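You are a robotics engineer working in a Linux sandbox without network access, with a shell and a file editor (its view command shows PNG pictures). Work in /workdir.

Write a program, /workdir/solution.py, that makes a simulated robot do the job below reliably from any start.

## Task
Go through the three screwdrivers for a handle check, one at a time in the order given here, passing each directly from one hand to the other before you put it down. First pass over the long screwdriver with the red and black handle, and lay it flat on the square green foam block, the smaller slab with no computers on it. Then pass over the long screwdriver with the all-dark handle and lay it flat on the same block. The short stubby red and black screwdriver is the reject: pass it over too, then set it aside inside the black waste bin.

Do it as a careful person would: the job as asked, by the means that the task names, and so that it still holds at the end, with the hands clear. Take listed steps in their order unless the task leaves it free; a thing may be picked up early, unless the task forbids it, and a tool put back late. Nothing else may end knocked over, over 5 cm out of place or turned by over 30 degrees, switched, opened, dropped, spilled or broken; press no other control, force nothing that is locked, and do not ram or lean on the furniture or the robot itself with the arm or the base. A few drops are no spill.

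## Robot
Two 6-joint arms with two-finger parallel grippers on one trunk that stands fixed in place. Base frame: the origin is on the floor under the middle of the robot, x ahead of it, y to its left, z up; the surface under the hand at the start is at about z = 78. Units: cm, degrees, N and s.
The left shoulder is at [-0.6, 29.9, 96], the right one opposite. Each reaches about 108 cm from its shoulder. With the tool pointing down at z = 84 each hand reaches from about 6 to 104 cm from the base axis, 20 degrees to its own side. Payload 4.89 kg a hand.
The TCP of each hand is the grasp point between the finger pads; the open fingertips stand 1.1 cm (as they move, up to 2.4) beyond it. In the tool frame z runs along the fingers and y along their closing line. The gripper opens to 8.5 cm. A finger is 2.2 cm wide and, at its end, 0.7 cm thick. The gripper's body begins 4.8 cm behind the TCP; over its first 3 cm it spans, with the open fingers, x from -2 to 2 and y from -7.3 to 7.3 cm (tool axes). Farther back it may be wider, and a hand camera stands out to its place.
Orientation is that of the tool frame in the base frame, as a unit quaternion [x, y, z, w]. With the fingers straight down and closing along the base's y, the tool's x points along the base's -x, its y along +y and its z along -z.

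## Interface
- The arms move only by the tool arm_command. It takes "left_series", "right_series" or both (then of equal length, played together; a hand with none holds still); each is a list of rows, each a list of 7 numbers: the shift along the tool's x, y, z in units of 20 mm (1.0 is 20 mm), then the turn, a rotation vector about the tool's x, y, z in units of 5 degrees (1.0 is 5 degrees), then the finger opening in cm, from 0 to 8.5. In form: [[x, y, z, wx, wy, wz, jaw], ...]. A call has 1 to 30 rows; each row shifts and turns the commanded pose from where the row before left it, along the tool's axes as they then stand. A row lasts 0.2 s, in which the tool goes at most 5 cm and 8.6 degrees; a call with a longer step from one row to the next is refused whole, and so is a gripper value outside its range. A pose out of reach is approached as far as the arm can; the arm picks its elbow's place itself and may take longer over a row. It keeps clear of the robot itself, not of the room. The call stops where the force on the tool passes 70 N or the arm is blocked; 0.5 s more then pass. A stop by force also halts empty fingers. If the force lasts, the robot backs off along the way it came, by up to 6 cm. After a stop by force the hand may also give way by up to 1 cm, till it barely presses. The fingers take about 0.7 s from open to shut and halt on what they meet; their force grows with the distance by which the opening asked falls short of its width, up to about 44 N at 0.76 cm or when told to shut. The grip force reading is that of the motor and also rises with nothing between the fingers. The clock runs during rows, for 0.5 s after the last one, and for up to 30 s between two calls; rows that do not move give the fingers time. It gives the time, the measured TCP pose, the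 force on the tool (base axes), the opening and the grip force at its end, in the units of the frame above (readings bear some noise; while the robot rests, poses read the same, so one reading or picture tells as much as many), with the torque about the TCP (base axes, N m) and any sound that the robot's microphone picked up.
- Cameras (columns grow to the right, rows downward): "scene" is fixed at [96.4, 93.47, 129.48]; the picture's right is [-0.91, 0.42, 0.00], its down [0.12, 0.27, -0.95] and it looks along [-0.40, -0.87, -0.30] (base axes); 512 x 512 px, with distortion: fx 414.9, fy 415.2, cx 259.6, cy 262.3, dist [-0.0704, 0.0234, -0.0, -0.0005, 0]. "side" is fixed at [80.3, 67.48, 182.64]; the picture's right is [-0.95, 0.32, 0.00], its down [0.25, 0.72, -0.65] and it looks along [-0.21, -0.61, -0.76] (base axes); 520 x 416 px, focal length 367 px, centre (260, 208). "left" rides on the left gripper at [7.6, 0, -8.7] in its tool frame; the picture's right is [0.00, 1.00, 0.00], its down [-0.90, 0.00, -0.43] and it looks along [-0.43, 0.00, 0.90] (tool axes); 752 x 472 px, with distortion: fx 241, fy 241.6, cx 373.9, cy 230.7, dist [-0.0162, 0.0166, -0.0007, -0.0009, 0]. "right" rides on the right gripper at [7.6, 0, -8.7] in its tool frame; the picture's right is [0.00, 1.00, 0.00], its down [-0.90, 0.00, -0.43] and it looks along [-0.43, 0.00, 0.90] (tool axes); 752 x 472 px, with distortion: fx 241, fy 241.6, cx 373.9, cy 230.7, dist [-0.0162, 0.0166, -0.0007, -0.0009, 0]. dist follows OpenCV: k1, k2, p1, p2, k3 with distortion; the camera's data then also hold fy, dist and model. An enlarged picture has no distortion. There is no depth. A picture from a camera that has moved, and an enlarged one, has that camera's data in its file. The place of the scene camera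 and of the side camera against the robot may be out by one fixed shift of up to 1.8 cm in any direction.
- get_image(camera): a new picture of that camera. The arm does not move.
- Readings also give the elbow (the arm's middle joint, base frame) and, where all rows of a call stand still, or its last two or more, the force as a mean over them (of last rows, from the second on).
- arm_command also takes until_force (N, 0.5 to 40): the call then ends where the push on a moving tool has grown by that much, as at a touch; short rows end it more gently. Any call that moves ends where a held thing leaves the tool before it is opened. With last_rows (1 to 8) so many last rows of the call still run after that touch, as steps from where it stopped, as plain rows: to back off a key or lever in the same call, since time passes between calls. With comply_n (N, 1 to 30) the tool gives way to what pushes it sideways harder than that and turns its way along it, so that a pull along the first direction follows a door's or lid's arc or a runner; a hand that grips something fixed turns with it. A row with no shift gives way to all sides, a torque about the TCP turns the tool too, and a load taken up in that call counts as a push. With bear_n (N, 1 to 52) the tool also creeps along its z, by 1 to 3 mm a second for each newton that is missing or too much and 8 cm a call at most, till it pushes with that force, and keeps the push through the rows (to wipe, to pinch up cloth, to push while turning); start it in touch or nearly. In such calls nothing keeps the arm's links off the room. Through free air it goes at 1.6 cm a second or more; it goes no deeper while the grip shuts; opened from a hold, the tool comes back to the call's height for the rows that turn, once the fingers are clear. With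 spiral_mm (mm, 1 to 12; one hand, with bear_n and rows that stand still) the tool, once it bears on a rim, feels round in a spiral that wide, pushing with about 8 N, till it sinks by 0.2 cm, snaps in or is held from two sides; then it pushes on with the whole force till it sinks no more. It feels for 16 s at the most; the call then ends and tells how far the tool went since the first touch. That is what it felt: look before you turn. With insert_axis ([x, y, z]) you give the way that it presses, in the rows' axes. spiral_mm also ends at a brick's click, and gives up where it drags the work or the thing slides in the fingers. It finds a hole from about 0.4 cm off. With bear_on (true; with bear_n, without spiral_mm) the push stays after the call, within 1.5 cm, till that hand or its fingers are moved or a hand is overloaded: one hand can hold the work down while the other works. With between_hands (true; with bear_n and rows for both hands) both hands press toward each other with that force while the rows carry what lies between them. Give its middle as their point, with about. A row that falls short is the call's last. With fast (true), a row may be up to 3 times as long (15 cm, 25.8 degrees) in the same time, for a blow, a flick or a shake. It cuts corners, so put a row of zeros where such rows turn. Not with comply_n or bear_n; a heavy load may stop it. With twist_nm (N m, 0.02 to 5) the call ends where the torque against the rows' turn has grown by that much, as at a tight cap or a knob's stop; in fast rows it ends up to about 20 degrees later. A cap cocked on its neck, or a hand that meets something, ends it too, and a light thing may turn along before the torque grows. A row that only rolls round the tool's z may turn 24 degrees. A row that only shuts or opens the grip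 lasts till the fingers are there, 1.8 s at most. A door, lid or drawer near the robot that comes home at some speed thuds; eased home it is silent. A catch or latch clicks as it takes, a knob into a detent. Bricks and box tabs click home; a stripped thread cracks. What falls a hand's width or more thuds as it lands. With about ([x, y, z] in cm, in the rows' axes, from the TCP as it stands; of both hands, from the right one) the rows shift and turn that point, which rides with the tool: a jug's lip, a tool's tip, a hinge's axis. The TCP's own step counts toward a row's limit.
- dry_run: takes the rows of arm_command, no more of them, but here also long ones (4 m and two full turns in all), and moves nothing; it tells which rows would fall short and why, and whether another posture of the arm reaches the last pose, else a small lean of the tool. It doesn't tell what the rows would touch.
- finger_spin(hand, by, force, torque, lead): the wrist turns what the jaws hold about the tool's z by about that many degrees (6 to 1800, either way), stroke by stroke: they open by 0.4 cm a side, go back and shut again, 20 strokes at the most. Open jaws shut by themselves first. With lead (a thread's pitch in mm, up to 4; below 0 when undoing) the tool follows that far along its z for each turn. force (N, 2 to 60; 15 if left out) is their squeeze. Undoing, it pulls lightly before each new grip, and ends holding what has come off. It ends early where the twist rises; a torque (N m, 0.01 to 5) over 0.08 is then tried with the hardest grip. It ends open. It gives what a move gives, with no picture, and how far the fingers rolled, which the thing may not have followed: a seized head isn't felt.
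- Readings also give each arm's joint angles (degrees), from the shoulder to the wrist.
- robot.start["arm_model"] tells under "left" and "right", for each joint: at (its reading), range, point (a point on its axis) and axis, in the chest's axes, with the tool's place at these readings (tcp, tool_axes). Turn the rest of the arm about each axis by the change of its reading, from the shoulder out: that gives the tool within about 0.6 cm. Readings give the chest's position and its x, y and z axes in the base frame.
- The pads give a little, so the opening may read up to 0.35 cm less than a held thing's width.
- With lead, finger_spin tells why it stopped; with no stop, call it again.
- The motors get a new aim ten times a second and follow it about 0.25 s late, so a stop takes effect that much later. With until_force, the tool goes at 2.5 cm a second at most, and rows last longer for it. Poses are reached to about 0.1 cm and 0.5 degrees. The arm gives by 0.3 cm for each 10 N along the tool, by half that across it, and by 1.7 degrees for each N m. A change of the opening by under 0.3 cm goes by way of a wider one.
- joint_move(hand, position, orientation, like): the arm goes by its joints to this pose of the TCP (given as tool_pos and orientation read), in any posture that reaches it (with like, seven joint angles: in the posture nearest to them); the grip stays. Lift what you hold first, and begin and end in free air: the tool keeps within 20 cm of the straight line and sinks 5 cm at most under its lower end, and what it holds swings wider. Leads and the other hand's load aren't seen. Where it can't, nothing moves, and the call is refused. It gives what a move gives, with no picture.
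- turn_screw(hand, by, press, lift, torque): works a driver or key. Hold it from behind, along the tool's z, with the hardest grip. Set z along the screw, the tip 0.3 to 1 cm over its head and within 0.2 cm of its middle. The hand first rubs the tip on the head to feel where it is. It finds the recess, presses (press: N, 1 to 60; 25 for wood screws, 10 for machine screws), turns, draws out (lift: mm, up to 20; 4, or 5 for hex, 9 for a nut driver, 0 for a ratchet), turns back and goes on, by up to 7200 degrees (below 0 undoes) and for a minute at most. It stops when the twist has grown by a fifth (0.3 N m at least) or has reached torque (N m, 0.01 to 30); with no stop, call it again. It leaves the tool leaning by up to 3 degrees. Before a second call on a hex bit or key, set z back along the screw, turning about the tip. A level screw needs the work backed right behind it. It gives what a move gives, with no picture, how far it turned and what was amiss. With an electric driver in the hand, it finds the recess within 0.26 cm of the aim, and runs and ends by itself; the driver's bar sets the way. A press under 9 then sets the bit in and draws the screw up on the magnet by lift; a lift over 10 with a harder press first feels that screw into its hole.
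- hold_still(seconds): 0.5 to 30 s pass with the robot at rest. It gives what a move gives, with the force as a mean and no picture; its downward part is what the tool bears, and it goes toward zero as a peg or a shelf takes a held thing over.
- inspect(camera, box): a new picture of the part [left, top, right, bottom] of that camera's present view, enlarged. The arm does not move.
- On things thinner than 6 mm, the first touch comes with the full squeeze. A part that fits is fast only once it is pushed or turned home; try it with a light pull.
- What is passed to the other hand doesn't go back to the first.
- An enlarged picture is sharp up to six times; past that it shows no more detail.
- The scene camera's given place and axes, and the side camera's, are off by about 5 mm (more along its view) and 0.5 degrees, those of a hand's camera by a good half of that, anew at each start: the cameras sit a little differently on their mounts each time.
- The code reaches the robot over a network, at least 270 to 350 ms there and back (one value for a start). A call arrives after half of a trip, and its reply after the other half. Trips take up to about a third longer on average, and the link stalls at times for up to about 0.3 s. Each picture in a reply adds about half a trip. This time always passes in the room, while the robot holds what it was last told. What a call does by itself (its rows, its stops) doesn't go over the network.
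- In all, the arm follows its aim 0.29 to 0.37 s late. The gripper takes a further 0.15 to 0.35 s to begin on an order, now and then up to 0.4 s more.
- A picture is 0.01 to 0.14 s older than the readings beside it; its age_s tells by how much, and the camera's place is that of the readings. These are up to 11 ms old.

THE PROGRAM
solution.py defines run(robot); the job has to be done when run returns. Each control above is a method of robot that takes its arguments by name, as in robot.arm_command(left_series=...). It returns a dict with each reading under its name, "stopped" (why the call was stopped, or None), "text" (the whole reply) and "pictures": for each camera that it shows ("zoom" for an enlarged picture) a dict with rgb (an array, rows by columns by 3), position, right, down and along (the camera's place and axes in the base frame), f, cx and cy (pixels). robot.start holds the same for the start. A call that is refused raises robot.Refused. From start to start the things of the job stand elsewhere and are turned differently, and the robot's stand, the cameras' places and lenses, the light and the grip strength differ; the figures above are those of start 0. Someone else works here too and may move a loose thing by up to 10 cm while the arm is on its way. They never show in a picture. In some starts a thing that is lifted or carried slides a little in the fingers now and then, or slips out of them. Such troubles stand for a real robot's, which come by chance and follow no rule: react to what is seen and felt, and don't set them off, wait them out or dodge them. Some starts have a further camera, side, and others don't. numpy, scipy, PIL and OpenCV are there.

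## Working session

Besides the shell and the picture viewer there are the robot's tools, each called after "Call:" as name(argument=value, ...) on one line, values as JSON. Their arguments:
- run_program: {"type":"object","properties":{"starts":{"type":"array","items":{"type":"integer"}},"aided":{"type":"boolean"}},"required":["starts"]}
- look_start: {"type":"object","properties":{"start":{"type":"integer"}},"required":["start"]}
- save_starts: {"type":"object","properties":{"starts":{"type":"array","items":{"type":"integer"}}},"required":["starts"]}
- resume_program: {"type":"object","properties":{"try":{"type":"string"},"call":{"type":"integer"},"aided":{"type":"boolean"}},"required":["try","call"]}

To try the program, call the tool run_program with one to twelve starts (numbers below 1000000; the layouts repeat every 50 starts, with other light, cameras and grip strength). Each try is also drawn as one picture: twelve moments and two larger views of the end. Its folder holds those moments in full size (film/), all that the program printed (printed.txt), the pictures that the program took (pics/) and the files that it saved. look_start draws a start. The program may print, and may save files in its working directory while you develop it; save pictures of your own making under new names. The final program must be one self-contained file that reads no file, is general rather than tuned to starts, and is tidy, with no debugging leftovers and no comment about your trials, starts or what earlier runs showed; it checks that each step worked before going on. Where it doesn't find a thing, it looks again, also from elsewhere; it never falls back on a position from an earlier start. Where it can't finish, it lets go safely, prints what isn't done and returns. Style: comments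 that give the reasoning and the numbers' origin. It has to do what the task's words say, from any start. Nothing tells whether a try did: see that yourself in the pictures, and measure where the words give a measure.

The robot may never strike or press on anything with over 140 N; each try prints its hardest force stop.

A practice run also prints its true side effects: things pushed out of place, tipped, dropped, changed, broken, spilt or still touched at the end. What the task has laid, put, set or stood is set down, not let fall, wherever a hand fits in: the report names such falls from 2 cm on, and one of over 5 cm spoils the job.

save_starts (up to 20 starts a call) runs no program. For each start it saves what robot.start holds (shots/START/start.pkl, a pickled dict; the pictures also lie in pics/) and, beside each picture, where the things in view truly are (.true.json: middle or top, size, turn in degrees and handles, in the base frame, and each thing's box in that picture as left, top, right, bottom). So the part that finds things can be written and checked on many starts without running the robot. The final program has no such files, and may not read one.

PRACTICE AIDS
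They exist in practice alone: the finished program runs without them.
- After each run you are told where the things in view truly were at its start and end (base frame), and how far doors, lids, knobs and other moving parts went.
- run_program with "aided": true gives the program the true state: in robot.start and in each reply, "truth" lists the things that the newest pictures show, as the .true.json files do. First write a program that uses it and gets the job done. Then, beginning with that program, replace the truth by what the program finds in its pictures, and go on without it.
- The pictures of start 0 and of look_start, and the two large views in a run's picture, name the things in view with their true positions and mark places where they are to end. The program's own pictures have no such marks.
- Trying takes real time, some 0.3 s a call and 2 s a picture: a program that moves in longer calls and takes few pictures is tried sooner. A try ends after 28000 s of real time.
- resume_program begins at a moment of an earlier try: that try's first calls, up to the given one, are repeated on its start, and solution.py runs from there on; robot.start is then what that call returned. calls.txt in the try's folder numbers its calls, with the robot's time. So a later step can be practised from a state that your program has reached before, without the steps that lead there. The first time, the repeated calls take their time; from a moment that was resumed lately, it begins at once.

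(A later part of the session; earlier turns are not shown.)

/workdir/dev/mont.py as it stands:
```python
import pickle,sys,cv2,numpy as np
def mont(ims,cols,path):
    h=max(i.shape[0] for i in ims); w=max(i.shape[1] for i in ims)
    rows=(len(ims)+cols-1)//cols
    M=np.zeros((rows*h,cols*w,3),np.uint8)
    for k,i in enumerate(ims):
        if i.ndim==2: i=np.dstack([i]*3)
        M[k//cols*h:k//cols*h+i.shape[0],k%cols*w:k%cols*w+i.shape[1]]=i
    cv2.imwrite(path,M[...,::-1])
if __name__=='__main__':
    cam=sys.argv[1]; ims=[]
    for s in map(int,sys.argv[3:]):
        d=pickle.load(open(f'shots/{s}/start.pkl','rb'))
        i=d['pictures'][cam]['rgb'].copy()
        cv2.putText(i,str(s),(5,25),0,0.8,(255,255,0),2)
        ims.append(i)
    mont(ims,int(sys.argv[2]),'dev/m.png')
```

View /workdir/dev/m.png

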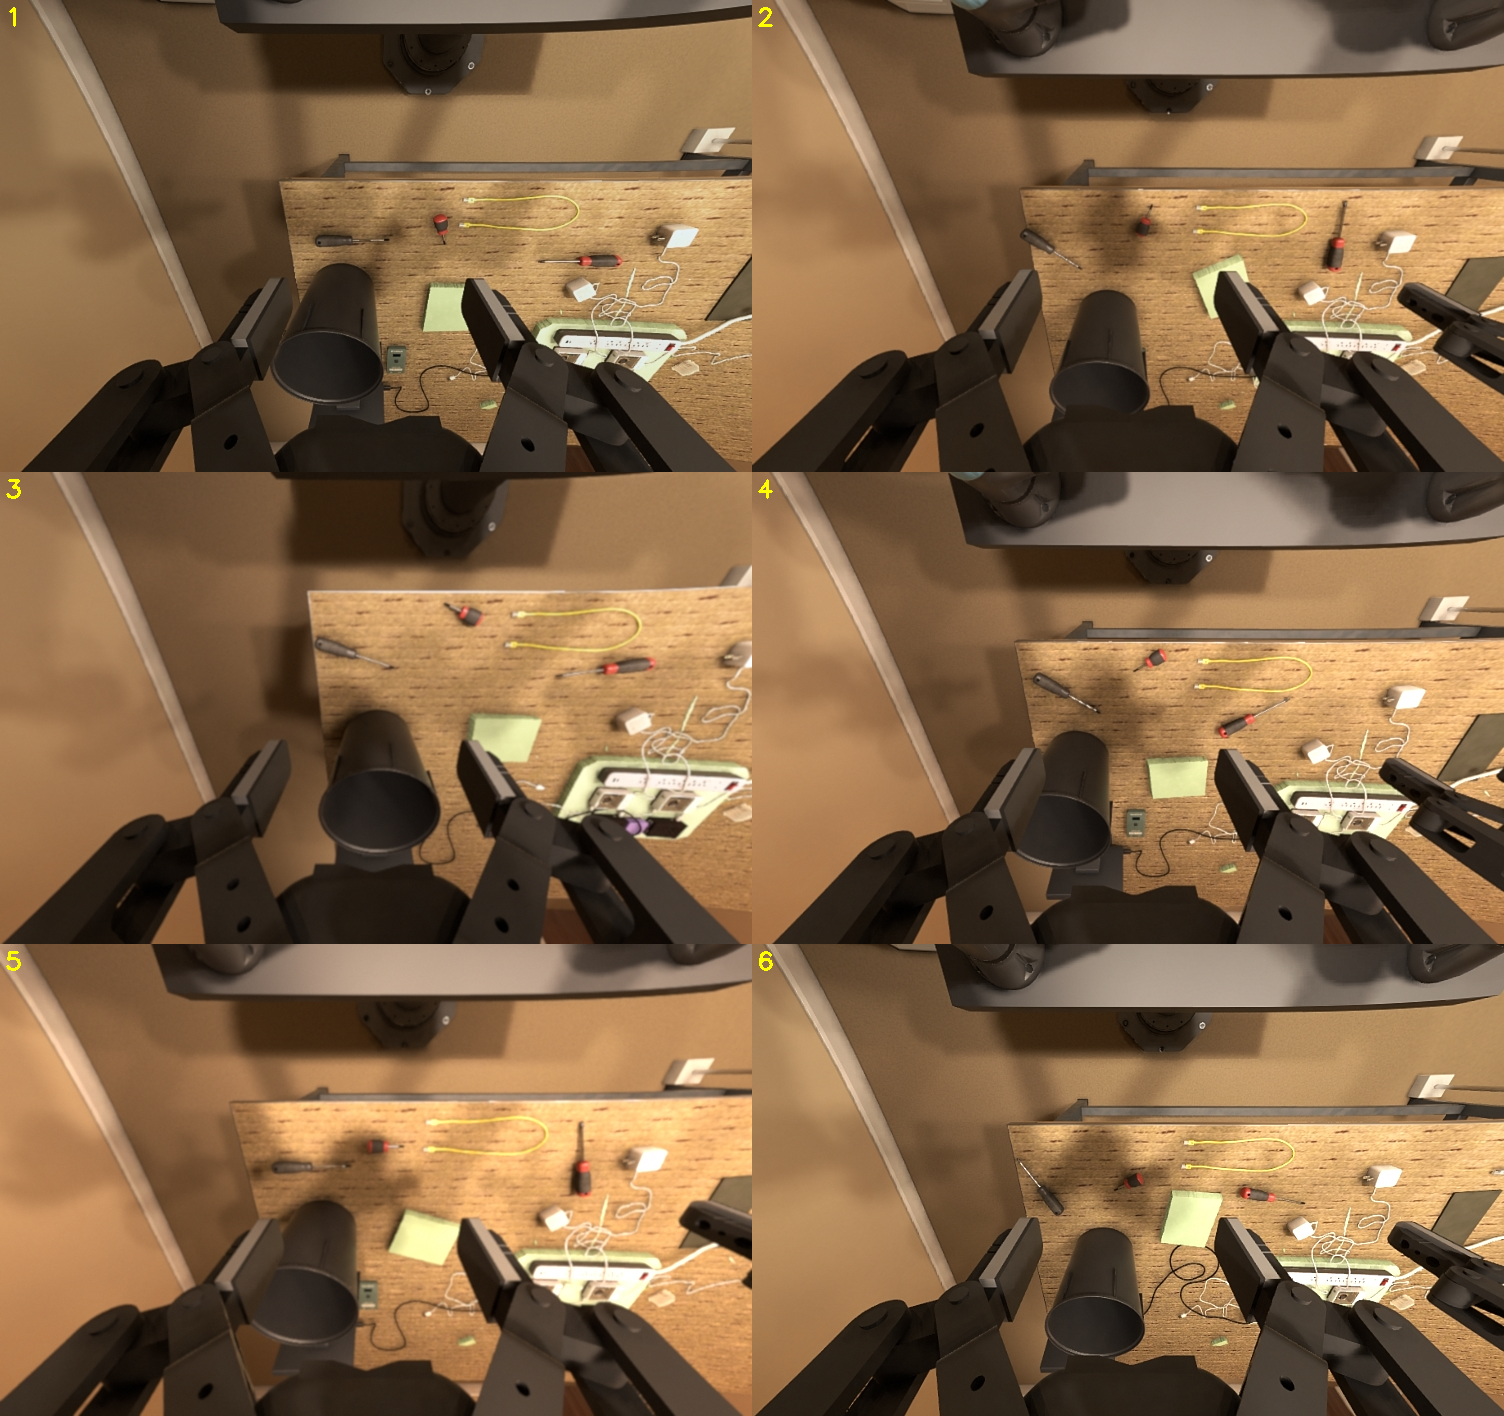

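```bash
cd /workdir; cat > dev/truth.py <<'E'
import pickle,json,glob,numpy as np
def truth(s):
    seen={}
    for f in glob.glob(f'/workdir/shots/{s}/pics/*.true.json'):
        for o in json.load(open(f))['things']: seen[o['name'].split()[0]]=o
    return seen
def start(s): return pickle.load(open(f'/workdir/shots/{s}/start.pkl','rb'))
E
python3 -c "
import sys; sys.path.insert(0,'dev')
from truth import *
for s in range(40):
    t=truth(s); d=start(s)
    b=np.array(t['waste']['centre'][:2])
    print(s,len(d['pictures']),' '.join('%s(%.0f,%.0f,%4d)'%(n[:2],*t[n]['centre'][:2],t[n]['yaw']) for n in ['flat','cross','stubby','foam','waste']),'dbin cr %.0f st %.0f fo %.0f'%tuple(np.linalg.norm(b-np.array(t[n].get('handles',[t[n]['centre']])[0][:2])) for n in ['cross','stubby','foam']), t['foam']['foot_top_z'], t['foam']['size'][0],t['waste']['size'][0],t['flat']['size'][0],d['pictures']['left']['f'], d['pictures']['left']['rgb'].shape[:2])
"; python3 dev/mont.py scene 3 1 2 6 7 9 10
```

```text
0 4 fl(60,38, -48) cr(56,-40, 174) st(55,-18, -52) fo(70,-0,   6) wa(83,-36,-166) dbin cr 22 st 35 fo 37 [78.0, 80.5] 19.2 24.0 21.4 241.0 (472, 752)
1 4 fl(70,32, -86) cr(63,-32,  90) st(60,-8,  18) fo(87,-2, -78) wa(81,-36, 171) dbin cr 18 st 36 fo 34 [78.0, 80.5] 19.2 24.0 21.4 241.0 (472, 752)
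2 4 fl(55,38,-171) cr(60,-43,  50) st(50,-17, 161) fo(73,9, 128) wa(84,-28,  78) dbin cr 34 st 34 fo 39 [78.0, 80.5] 19.2 24.0 21.4 241.0 (472, 752)
3 4 fl(55,23, -80) cr(51,-40,  71) st(41,-15,-112) fo(75,2,-167) wa(76,-34,-162) dbin cr 29 st 41 fo 36 [78.0, 80.5] 19.2 24.0 21.4 241.0 (472, 752)
4 4 fl(58,15, 121) cr(51,-37,  56) st(42,-16, -56) fo(80,-5,-162) wa(73,-37,   1) dbin cr 25 st 40 fo 33 [78.0, 80.5] 19.2 24.0 21.4 241.0 (472, 752)
5 4 fl(52,39,-161) cr(53,-32,  90) st(47,-13,  88) fo(77,-1,  -5) wa(74,-31, 125) dbin cr 22 st 30 fo 31 [78.0, 80.5] 19.2 24.0 21.4 241.0 (472, 752)
6 4 fl(64,26,  78) cr(60,-44,-148) st(59,-18, -58) fo(71,1,  95) wa(85,-26,-174) dbin cr 25 st 29 fo 30 [78.0, 80.5] 19.2 24.0 21.4 241.0 (472, 752)
7 4 fl(57,43,-147) cr(53,-34,  36) st(44,-14,  65) fo(71,3, -80) wa(80,-31,  92) dbin cr 32 st 40 fo 35 [78.0, 80.5] 19.2 24.0 21.4 241.0 (472, 752)
8 4 fl(68,36,  90) cr(62,-47,  -7) st(55,-24,  76) fo(89,-12,  64) wa(87,-40,  -1) dbin cr 32 st 36 fo 28 [78.0, 80.5] 19.2 24.0 21.4 241.0 (472, 752)
9 4 fl(61,39, -97) cr(58,-32,-132) st(49,-12, -15) fo(71,0, -95) wa(85,-32,-170) dbin cr 24 st 43 fo 35 [78.0, 80.5] 19.2 24.0 21.4 241.0 (472, 752)
10 4 fl(63,31,  90) cr(63,-24,  87) st(53,-16,  37) fo(86,-7, 165) wa(81,-41,  -5) dbin cr 22 st 38 fo 35 [78.0, 80.5] 19.2 24.0 21.4 241.0 (472, 752)
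11 4 fl(43,34, -41) cr(56,-21, -89) st(40,-17,-133) fo(78,-6,  40) wa(78,-44,-106) dbin cr 36 st 46 fo 38 [78.0, 80.5] 19.2 24.0 21.4 241.0 (472, 752)
12 4 fl(62,39, -22) cr(66,-37, 124) st(56,-21,-178) fo(84,2,-116) wa(87,-25,  90) dbin cr 24 st 28 fo 28 [78.0, 80.5] 19.2 24.0 21.4 241.0 (472, 752)
13 4 fl(55,34,  15) cr(53,-32, -46) st(45,-20, 177) fo(77,-9,  -5) wa(79,-44,-119) dbin cr 34 st 39 fo 35 [78.0, 80.5] 19.2 24.0 21.4 241.0 (472, 752)
14 4 fl(68,18, 101) cr(62,-34, -94) st(56,-19,-179) fo(84,-8,-172) wa(84,-39, 126) dbin cr 24 st 33 fo 31 [78.0, 80.5] 19.2 24.0 21.4 241.0 (472, 752)
15 4 fl(56,36,  86) cr(45,-41,-154) st(46,-16,  24) fo(74,-0,  18) wa(71,-38,  -4) dbin cr 21 st 35 fo 37 [78.0, 80.5] 19.2 24.0 21.4 241.0 (472, 752)
16 4 fl(58,39,  20) cr(53,-36,  23) st(50,-20,-110) fo(84,-10,-167) wa(79,-38, -88) dbin cr 31 st 34 fo 28 [78.0, 80.5] 19.2 24.0 21.4 241.0 (472, 752)
17 4 fl(56,39,-173) cr(58,-30,-134) st(51,-15, -90) fo(70,4, -91) wa(84,-32, -77) dbin cr 22 st 38 fo 38 [78.0, 80.5] 19.2 24.0 21.4 241.0 (472, 752)
18 4 fl(58,37,  29) cr(57,-44, -23) st(46,-23,  63) fo(78,-0,-133) wa(84,-41, 175) dbin cr 33 st 42 fo 41 [78.0, 80.5] 19.2 24.0 21.4 241.0 (472, 752)
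19 4 fl(58,42, 161) cr(55,-28, 152) st(48,-7,  15) fo(67,19,  89) wa(80,-22, 179) dbin cr 21 st 37 fo 43 [78.0, 80.5] 19.2 24.0 21.4 241.0 (472, 752)
20 4 fl(59,36, -81) cr(60,-34, -76) st(49,-10,  79) fo(80,2,  -1) wa(82,-37,  63) dbin cr 25 st 42 fo 39 [78.0, 80.5] 19.2 24.0 21.4 241.0 (472, 752)
21 4 fl(54,44,-153) cr(57,-36,  40) st(48,-14, 113) fo(71,5, -12) wa(82,-23,-101) dbin cr 34 st 34 fo 30 [78.0, 80.5] 19.2 24.0 21.4 241.0 (472, 752)
22 4 fl(55,34, 157) cr(54,-41, -98) st(49,-18,  20) fo(70,3, -63) wa(77,-30, 169) dbin cr 23 st 33 fo 34 [78.0, 80.5] 19.2 24.0 21.4 241.0 (472, 752)
23 4 fl(51,32,  14) cr(53,-37,  90) st(47,-27, -75) fo(65,-2,  58) wa(71,-45,  82) dbin cr 18 st 32 fo 43 [78.0, 80.5] 19.2 24.0 21.4 241.0 (472, 752)
24 4 fl(59,45,  -2) cr(62,-41,-107) st(54,-14,  43) fo(86,-2,  -6) wa(85,-28, -86) dbin cr 22 st 35 fo 26 [78.0, 80.5] 19.2 24.0 21.4 241.0 (472, 752)
25 4 fl(58,40, -31) cr(57,-32,-116) st(47,-8,  32) fo(84,-3, -18) wa(83,-31, 176) dbin cr 24 st 44 fo 28 [78.0, 80.5] 19.2 24.0 21.4 241.0 (472, 752)
26 4 fl(61,20, -86) cr(58,-42,-132) st(53,-16,-162) fo(81,-6,  30) wa(82,-44, -98) dbin cr 20 st 39 fo 38 [78.0, 80.5] 19.2 24.0 21.4 241.0 (472, 752)
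27 4 fl(69,26,  88) cr(58,-34, -26) st(53,-20,-156) fo(75,-2, 162) wa(87,-39, -40) dbin cr 34 st 38 fo 39 [78.0, 80.5] 19.2 24.0 21.4 241.0 (472, 752)
28 4 fl(55,43, 132) cr(54,-31,-111) st(51,-8, 158) fo(76,4, 110) wa(74,-33,-177) dbin cr 20 st 31 fo 38 [78.0, 80.5] 19.2 24.0 21.4 241.0 (472, 752)
29 4 fl(58,36,-152) cr(58,-46,-100) st(50,-26, 172) fo(79,-7, 158) wa(81,-43,-128) dbin cr 22 st 33 fo 36 [78.0, 80.5] 19.2 24.0 21.4 241.0 (472, 752)
30 4 fl(56,35,  74) cr(53,-26, -17) st(43,-11, -71) fo(67,-2, -29) wa(77,-30,  90) dbin cr 30 st 41 fo 30 [78.0, 80.5] 19.2 24.0 21.4 241.0 (472, 752)
31 4 fl(57,45,  33) cr(55,-35, 134) st(46,-13, 150) fo(85,2,-163) wa(84,-34,-174) dbin cr 25 st 40 fo 37 [78.0, 80.5] 19.2 24.0 21.4 241.0 (472, 752)
32 4 fl(59,34, 103) cr(53,-25,-171) st(47,-5,  47) fo(63,10, 177) wa(79,-26,-102) dbin cr 20 st 39 fo 40 [78.0, 80.5] 19.2 24.0 21.4 241.0 (472, 752)
33 4 fl(63,30, -87) cr(60,-36, -88) st(48,-24, 156) fo(75,-1, -15) wa(76,-29, -93) dbin cr 16 st 25 fo 29 [78.0, 80.5] 19.2 24.0 21.4 241.0 (472, 752)
34 4 fl(58,34,  94) cr(53,-27,  90) st(44,-23,-168) fo(70,8,  93) wa(74,-25,  47) dbin cr 23 st 28 fo 34 [78.0, 80.5] 19.2 24.0 21.4 241.0 (472, 752)
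35 4 fl(68,36,  90) cr(61,-26,-167) st(56,-7,   6) fo(78,3, -22) wa(87,-32,  -8) dbin cr 22 st 42 fo 37 [78.0, 80.5] 19.2 24.0 21.4 241.0 (472, 752)
36 4 fl(63,36,  90) cr(56,-34, -86) st(46,-7,   2) fo(70,5, -93) wa(79,-29,-147) dbin cr 24 st 42 fo 35 [78.0, 80.5] 19.2 24.0 21.4 241.0 (472, 752)
37 4 fl(63,36,  90) cr(58,-32,  90) st(50,-22,  65) fo(75,9,  75) wa(76,-30, -92) dbin cr 20 st 28 fo 39 [78.0, 80.5] 19.2 24.0 21.4 241.0 (472, 752)
38 4 fl(58,35,-148) cr(60,-44, -51) st(54,-15, -77) fo(76,-6,  17) wa(84,-38,-172) dbin cr 27 st 40 fo 33 [78.0, 80.5] 19.2 24.0 21.4 241.0 (472, 752)
39 4 fl(54,41, 174) cr(59,-32, -94) st(50,-21, -77) fo(83,4, -12) wa(82,-28, 140) dbin cr 23 st 34 fo 32 [78.0, 80.5] 19.2 24.0 21.4 241.0 (472, 752)
```

View /workdir/dev/m.png

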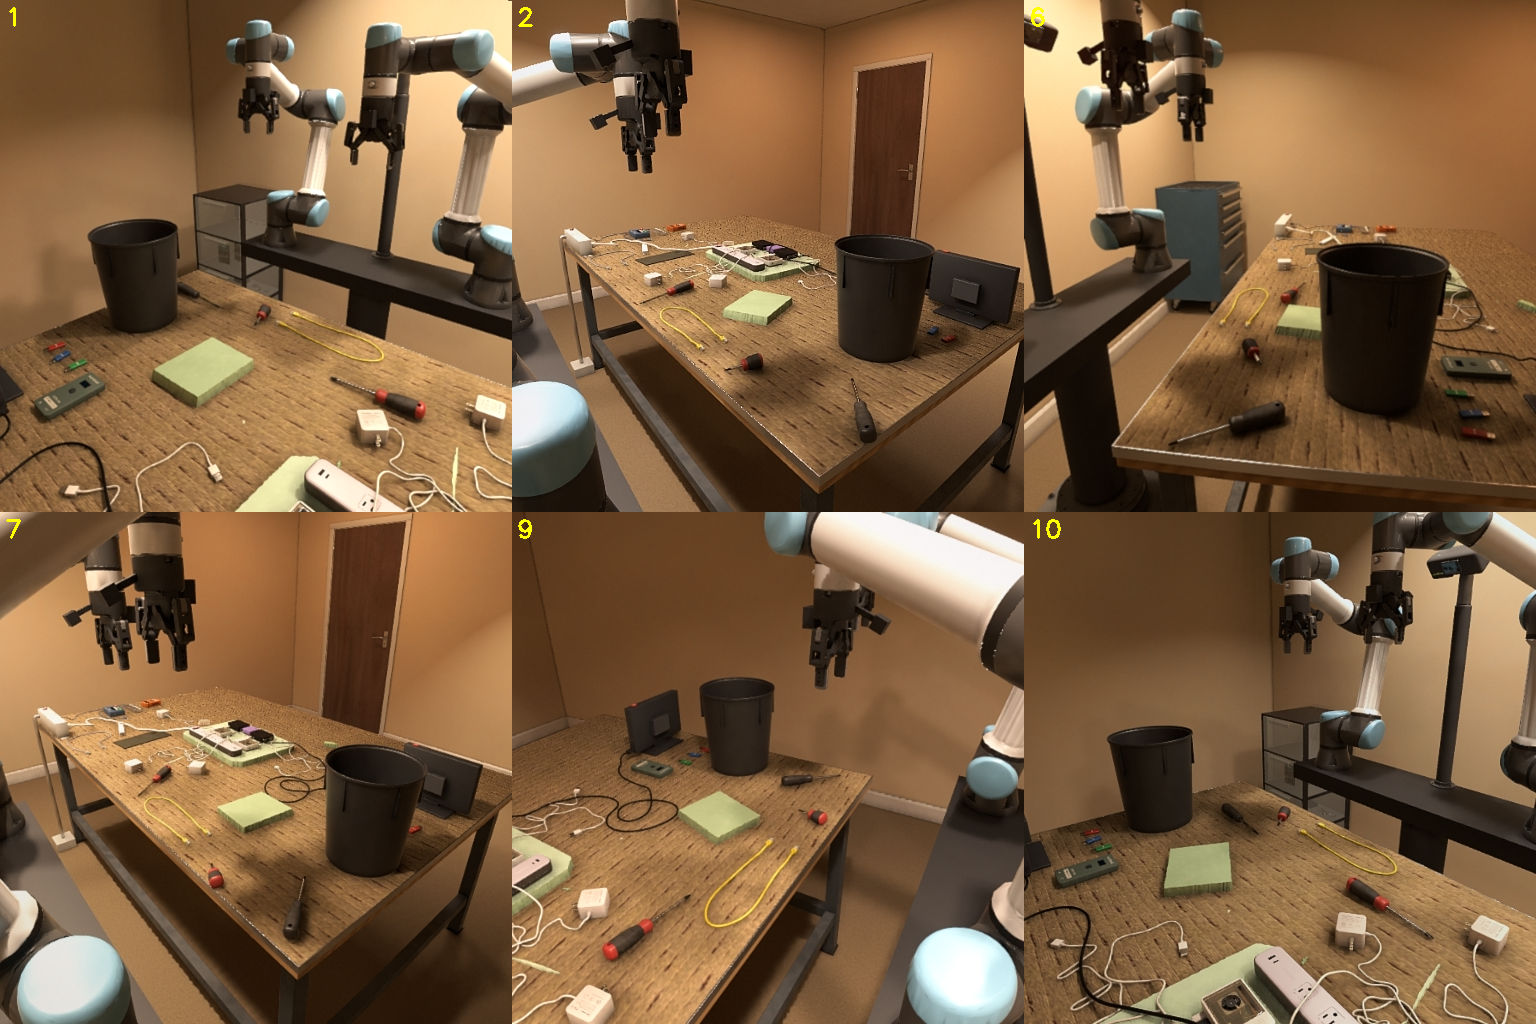

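```bash
cd /workdir; cat > solution.py <<'E'
import numpy as np, pickle, cv2
from scipy.spatial.transform import Rotation as Rot, Slerp
def pose(r,h): return np.array(r[h+'_tool_pos'],float), Rot.from_quat(r[h+'_orientation']).as_matrix()
def down(yaw):
    c,s=np.cos(np.radians(yaw)),np.sin(np.radians(yaw))
    x=np.array([c,s,0]); z=np.array([0,0,-1.]); return np.c_[x,np.cross(z,x),z]
class B:
    def __init__(s,robot): s.robot=robot; s.r=robot.start; s.jaw={'left':8.5,'right':8.5}; s.log=[]
    def go(s,h,p,R,jaw=None,step=3.5,**kw):
        if jaw is not None: s.jaw[h]=jaw
        p0,R0=pose(s.r,h); p=np.array(p,float)
        rv=Rot.from_matrix(R0.T@R).as_rotvec()
        n=int(max(1,np.ceil(np.linalg.norm(p-p0)/step),np.ceil(np.degrees(np.linalg.norm(rv))/8)))
        rows=[]
        for i in range(n):
            Ri=R0@Rot.from_rotvec(rv*i/n).as_matrix()
            rows.append([*(Ri.T@(p-p0)/n/2),*(np.degrees(rv)/n/5),s.jaw[h]])
        rows=[[float(v) for v in r] for r in rows]
        for k in range(0,n,30):
            s.r=s.robot.arm_command(**{h+'_series':rows[k:k+30]},**kw)
        p1,R1=pose(s.r,h)
        print('go',h,np.round(p,1),'err',np.round(p1-p,2),np.round(np.degrees(Rot.from_matrix(R1.T@R).magnitude()),2),s.r['stopped'],list(s.r.get('pictures',{})),s.r[h+'_joint angles'],s.r[h+'_width'],s.r[h+'_force'],s.r['clock'])
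    def pic(s,c,box=None):
        r=s.robot.get_image(camera=c) if box is None else s.robot.inspect(camera=c,box=box)
        print('pic',c,{k:{a:(b.shape if a=='rgb' else b) for a,b in v.items()} for k,v in r['pictures'].items()}, list(r))
        s.log.append(r); return r
def run(robot):
    b=B(robot)
    T={o['name'].split()[0]:o for o in robot.start['truth']} if isinstance(robot.start['truth'],list) else None
    print(robot.start['truth'])
    print([m for m in dir(robot) if not m.startswith('__')])
    for h,n in (('left','flat'),('right','stubby'),('right','cross')):
        c=T[n]['centre']
        b.go(h,[c[0]-1,c[1],110],down(180))
        b.go(h,[c[0]-1,c[1],92],down(180))
        print(b.r['text'])
        b.pic(h); b.pic(h,[276,60,476,260])
        b.pic('side')
        b.go(h,[c[0]-1,c[1],110],down(180))
    # gripper shape
    b.go('left',[50,15,112],down(180))
    Rr=np.c_[[0,0,1.],[1,0,0],[0,1,0]]
    b.go('right',[50,-20,118],down(180))
    b.go('right',[50,-15,118],np.c_[[0,0,1.],[1,0,0],[0,1,0]] if False else np.c_[[-1.,0,0],[0,0,1],[0,1,0]])
    b.pic('right'); b.pic('left'); b.pic('scene')
    b.go('left',[50,15,112],down(270),jaw=3.3)
    b.pic('right'); b.pic('left')
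    b.go('left',[50,15,112],down(180),jaw=0)
    b.pic('right'); b.pic('left')
    pickle.dump(b.log,open('log.pkl','wb'))
E
```

```text
(no output)
```

Call:
run_program(starts=[0], aided=true)

```text
start 0: the program ran to its end; ended at 46 s after 30 calls; force stops 0; side effects: none; picture: runs/003_start0/film.png
truly, at the start (base frame, cm): flat screwdriver middle [59.9, 38.3, 79.5], turned -48.0 degrees; foam block middle [70.5, -0.3, 79.2], turned 6.0 degrees; cross screwdriver middle [56.3, -39.5, 79.5], turned 174.0 degrees; stubby screwdriver middle [55.3, -18.1, 79.6], turned -52.0 degrees; waste bin middle [83.2, -35.5, 91.5], turned -166.0 degrees
truly, at the end (base frame, cm): flat screwdriver middle [59.9, 38.3, 79.5], turned -48.0 degrees; foam block middle [70.5, -0.3, 79.2], turned 6.0 degrees; cross screwdriver middle [56.3, -39.5, 79.5], turned 174.0 degrees; stubby screwdriver middle [55.3, -18.1, 79.6], turned -52.0 degrees; waste bin middle [83.2, -35.5, 91.5], turned -166.0 degrees; network cable middle [50.3, 14.6, 78.3]; yellow cable b-end plug latch middle [53.5, -2.3, 79.0], turned to -0.0 degrees (shut 0.0, open 4.0); yellow cable a-end plug latch middle [46.5, -2.3, 79.0], turned to -0.0 degrees (shut 0.0, open 4.0); yellow cable b-end plug middle [53.5, -1.6, 78.5], turned -180.0 degrees; yellow cable a-end plug middle [46.5, -1.6, 78.5], turned -180.0 degrees
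truly, parts that move: node 1 cooling fan turns from 0 (shut) to 360 (open) degrees: -0 at the start, -0 to -0 on the way, -0 at the end; yellow cable b-end plug latch turns from 0 (shut) to 4 (open) degrees: -0 at the start, -0 to -0 on the way, -0 at the end; yellow cable a-end plug latch turns from 0 (shut) to 4 (open) degrees: -0 at the start, -0 to -0 on the way, -0 at the end
166, -0.0007, -0.0009,  0.    ]), 'model': 'radial', 'age_s': 0.042, 'rgb': (472, 752, 3)}} ['stopped', 'text', 'taken', 'truth', 'pictures']
pic scene {'scene': {'position': array([ 96.4 ,  93.47, 129.48]), 'right': array([-0.9079,  0.4192,  0.    ]), 'down': array([ 0.1246,  0.2698, -0.9548]), 'along': array([-0.4003, -0.8669, -0.2972]), 'f': 414.9, 'cx': 259.6, 'cy': 262.3, 'fy': 415.2, 'dist': array([-0.0704,  0.0234, -0.    , -0.0005,  0.    ]), 'model': 'radial', 'age_s': 0.033, 'rgb': (512, 512, 3)}} ['stopped', 'text', 'taken', 'truth', 'pictures']
go left [ 50.  15. 112.] err [0.05 0.   0.06] 0.16 None [] [16.5, 1.1, 0.0, 92.2, 93.2, 90.0, 106.5] 3.25 [0.5, -1.0, -0.4] 40.5
pic right {'right': {'position': array([ 42.45, -23.75, 117.96]), 'right': array([ 0.0046, -0.0023,  1.    ]), 'down': array([ 0.9034, -0.4289, -0.0051]), 'along': array([0.4289, 0.9034, 0.    ]), 'f': 241.0, 'cx': 373.9, 'cy': 230.7, 'fy': 241.6, 'dist': array([-0.0162,  0.0166, -0.0007, -0.0009,  0.    ]), 'model': 'radial', 'age_s': 0.041, 'rgb': (472, 752, 3)}} ['stopped', 'text', 'taken', 'truth', 'pictures']
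pic left {'left': {'position': array([ 50.13,   7.38, 120.8 ]), 'right': array([-1.    ,  0.0017,  0.0012]), 'down': array([0.002 , 0.9023, 0.4311]), 'along': array([-4.000e-04,  4.311e-01, -9.023e-01]), 'f': 241.0, 'cx': 373.9, 'cy': 230.7, 'fy': 241.6, 'dist': array([-0.0162,  0.0166, -0.0007, -0.0009,  0.    ]), 'model': 'radial', 'age_s': 0.031, 'rgb': (472, 752, 3)}} ['stopped', 'text', 'taken', 'truth', 'pictures']
go left [ 50.  15. 112.] err [ 0.01 -0.02 -0.03] 0.26 None [] [16.5, 1.0, 0.0, 92.4, 93.5, 90.0, 16.7] 0.0 [-0.6, -0.5, -0.4] 45.0
pic right {'right': {'position': array([ 42.45, -23.75, 117.96]), 'right': array([ 0.0046, -0.0023,  1.    ]), 'down': array([ 0.9034, -0.4289, -0.0051]), 'along': array([0.4289, 0.9034, 0.    ]), 'f': 241.0, 'cx': 373.9, 'cy': 230.7, 'fy': 241.6, 'dist': array([-0.0162,  0.0166, -0.0007, -0.0009,  0.    ]), 'model': 'radial', 'age_s': 0.038, 'rgb': (472, 752, 3)}} ['stopped', 'text', 'taken', 'truth', 'pictures']
pic left {'left': {'position': array([ 42.49,  15.01, 120.7 ]), 'right': array([-0.005 ,  1.    ,  0.0011]), 'down': array([0.9021, 0.0041, 0.4314]), 'along': array([ 0.4314,  0.0032, -0.9022]), 'f': 241.0, 'cx': 373.9, 'cy': 230.7, 'fy': 241.6, 'dist': array([-0.0162,  0.0166, -0.0007, -0.0009,  0.    ]), 'model': 'radial', 'age_s': 0.049, 'rgb': (472, 752, 3)}} ['stopped', 'text', 'taken', 'truth', 'pictures']
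```

```bash
cd /workdir; ls -R runs/003_start0 | head -80; cut -c1-420 runs/003_start0/printed.txt | grep -v "^pic" | head -60; grep "zoom" runs/003_start0/printed.txt | head -1; head -12 runs/003_start0/calls.txt | cut -c1-200
```

```text
runs/003_start0:
calls.txt
film
film.png
log.pkl
pics
printed.txt
solution.py

runs/003_start0/film:
00_0s.png
01_6s.png
02_12s.png
03_12s.png
04_18s.png
05_24s.png
06_29s.png
07_35s.png
08_37s.png
09_37s.png
10_45s.png
11_46s.png

runs/003_start0/pics:
000_left.json
000_left.png
000_right.json
000_right.png
000_scene.json
000_scene.png
000_side.json
000_side.png
004_left.json
004_left.png
005_zoom.json
005_zoom.png
006_side.json
006_side.png
011_right.json
011_right.png
012_zoom.json
012_zoom.png
013_side.json
013_side.png
018_right.json
018_right.png
019_zoom.json
019_zoom.png
021_side.json
021_side.png
028_right.json
028_right.png
029_left.json
029_left.png
030_scene.json
030_scene.png
032_right.json
032_right.png
033_left.json
033_left.png
036_right.json
036_right.png
037_left.json
037_left.png
[{'name': 'flat screwdriver', 'centre': [59.9, 38.3, 79.5], 'size': [21.4, 3.4, 3.1], 'yaw': -48.0, 'tilt': 0, 'foot_top_z': [78.0, 81.1], 'handles': [[55.9, 42.8, 79.5]]}, {'name': 'foam block', 'centre': [70.5, -0.3, 79.2], 'size': [19.2, 21.0, 2.5], 'yaw': 6.0, 'tilt': 0, 'foot_top_z': [78.0, 80.5]}, {'name': 'cross screwdriver', 'centre': [56.3, -39.5, 79.5], 'size': [20.4, 3.4, 3.1], 'yaw': 174.0, 'tilt': 0, 'fo
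['Refused', '_answer', '_n', 'start']
go left [ 58.9  38.3 110. ] err [ 0.    0.13 -0.06] 0.16 None [] [-10.8, 3.2, 0.0, 93.1, 96.2, 89.9, -10.9] 8.53 [-0.4, 0.1, 0.9] 3.3
go left [58.9 38.3 92. ] err [-0.01 -0.25 -0.01] 0.0 None [] [-10.4, 11.6, 0.0, 111.6, 123.2, 90.0, -10.4] 8.53 [-0.5, -0.1, -0.9] 5.5
clock: 5.5
left_tool_pos: [58.89, 38.05, 91.99]
left_orientation: [0.0, 1.0, 0.0, 0.0]
left_force: [-0.5, -0.1, -0.9]
left_moment: [0.05, 0.0, 0.01]
left_width: 8.53
left_grasp_force: 0.1
left_joint angles: [-10.4, 11.6, 0.0, 111.6, 123.2, 90.0, -10.4]
left_elbow: [14.54, 43.09, 137.53]
right_tool_pos: [41.87, -22.25, 128.24]
right_orientation: [0.0, 1.0, 0.0, 0.0]
right_force: [-0.1, 0.1, 0.5]
right_moment: [-0.02, -0.02, 0.01]
right_width: 8.52
right_grasp_force: 0.1
right_joint angles: [9.8, -10.4, 0.0, 78.4, 68.1, 90.0, 9.8]
right_elbow: [-1.62, -42.57, 137.71]
left joints allow a turn about the tool's z of: [160.0, -180.0]
chest position: [-0.03, -0.02, 95.99]
chest axes: [[1.0, 0.0, 0.0001], [0.0, 1.0, 0.0001], [-0.0001, -0.0001, 1.0]]
go left [ 58.9  38.3 110. ] err [-0.03  0.09  0.  ] 0.0 None [] [-10.7, 3.1, 0.0, 93.1, 96.2, 90.0, -10.7] 8.53 [0.5, 0.4, 0.4] 9.5
go right [ 54.3 -18.1 110. ] err [-0.02  0.02 -0.05] 0.11 None [] [12.0, 4.4, 0.0, 91.7, 96.1, 90.0, 12.0] 8.52 [0.0, -1.4, 0.0] 11.9
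go right [ 54.3 -18.1  92. ] err [0.06 0.04 0.08] 0.0 None [] [12.0, 12.6, 0.0, 110.0, 122.6, 90.0, 11.9] 8.52 [-0.6, -0.2, -0.9] 14.2
clock: 14.2
left_tool_pos: [58.85, 38.35, 110.0]
left_orientation: [0.0, 1.0, 0.0, 0.0]
left_force: [-0.2, -0.4, 0.0]
left_moment: [0.03, -0.02, -0.01]
left_width: 8.53
left_grasp_force: 0.1
left_joint angles: [-10.7, 3.1, 0.0, 93.1, 96.2, 90.0, -10.7]
left_elbow: [8.33, 41.75, 138.34]
right_tool_pos: [54.36, -18.06, 92.08]
right_orientation: [0.0, 1.0, 0.0, 0.0]
right_force: [-0.6, -0.2, -0.9]
right_moment: [-0.03, -0.02, -0.01]
right_width: 8.52
right_grasp_force: 0.0
right_joint angles: [12.0, 12.6, 0.0, 110.0, 122.6, 90.0, 11.9]
right_elbow: [14.98, -39.58, 137.59]
right joints allow a turn about the tool's z of: [160.0, -180.0]
chest position: [-0.03, -0.01, 95.99]
chest axes: [[1.0, 0.0, 0.0001], [0.0, 1.0, 0.0], [-0.0001, 0.0, 1.0]]
go right [ 54.3 -18.1 110. ] err [0.01 0.   0.11] 0.11 None [] [11.9, 4.3, 0.0, 91.7, 96.0, 90.0, 11.9] 8.52 [0.2, 1.1, 0.4] 18.1
go right [ 55.3 -39.5 110. ] err [-0.01 -0.16 -0.09] 0.23 None [] [-13.1, -2.0, 0.0, 98.4, 96.4, 89.8, -13.1] 8.52 [-0.8, 0.5, 0.4] 20.5
go right [ 55.3 -39.5  92. ] err [-0.12  0.04  0.02] 0.11 None [] [-12.8, 6.7, 0.0, 117.4, 124.0, 90.0, -12.8] 8.52 [-0.8, -0.2, -0.9] 22.7
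clock: 22.7
left_tool_pos: [58.86, 38.35, 109.99]
left_orientation: [0.0, 1.0, 0.0, 0.0]
left_force: [-0.3, -0.3, 0.1]
left_moment: [-0.04, -0.01, -0.04]
left_width: 8.53
left_grasp_force: 0.1
left_joint angles: [-10.7, 3.1, 0.0, 93.1, 96.2, 90.0, -10.7]
left_elbow: [8.33, 41.75, 138.34]
right_tool_pos: [55.18, -39.46, 92.02]
pic left {'zoom': {'position': array([ 51.35,  38.11, 100.68]), 'right': array([-1.e-04,  1.e+00,  7.e-04]), 'down': array([ 9.028e-01, -2.000e-04,  4.300e-01]), 'along': array([ 4.300e-01,  6.000e-04, -9.028e-01]), 'f': 568.1, 'cx': 370.6, 'cy': 402.3, 'age_s': 0.043, 'rgb': (472, 752, 3)}} ['stopped', 'text', '2.36 times; it has an f, cx and cy of its own', 'truth', 'pictures']
1 3.3 s arm_command
2 5.5 s arm_command
3 5.9 s get_image
4 6.5 s inspect
5 7.1 s get_image
6 9.5 s arm_command
7 11.9 s arm_command
8 14.2 s arm_command
9 14.6 s get_image
10 15.2 s inspect
11 15.8 s get_image
12 18.1 s arm_command
```

```bash
cd /workdir; cat > dev/mf.py <<'E'
import sys,cv2
sys.path.insert(0,'/workdir/dev')
from mont import mont
cols=int(sys.argv[1]); sc=float(sys.argv[2])
ims=[]
for f in sys.argv[3:]:
    i=cv2.imread(f)[...,::-1].copy()
    if sc!=1: i=cv2.resize(i,None,fx=sc,fy=sc,interpolation=cv2.INTER_AREA if sc<1 else cv2.INTER_CUBIC)
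    cv2.putText(i,f.split('/')[-1][:-4],(5,15),0,0.5,(255,255,0),1)
    ims.append(i)
mont(ims,cols,'/workdir/dev/m.png')
E
P=runs/003_start0/pics; python3 dev/mf.py 2 1 $P/004_left.png $P/005_zoom.png $P/011_right.png $P/012_zoom.png $P/018_right.png $P/019_zoom.png; cp dev/m.png dev/m2.png; python3 dev/mf.py 2 1 $P/028_right.png $P/029_left.png $P/032_right.png $P/033_left.png $P/036_right.png $P/030_scene.png
```

```text
(no output)
```

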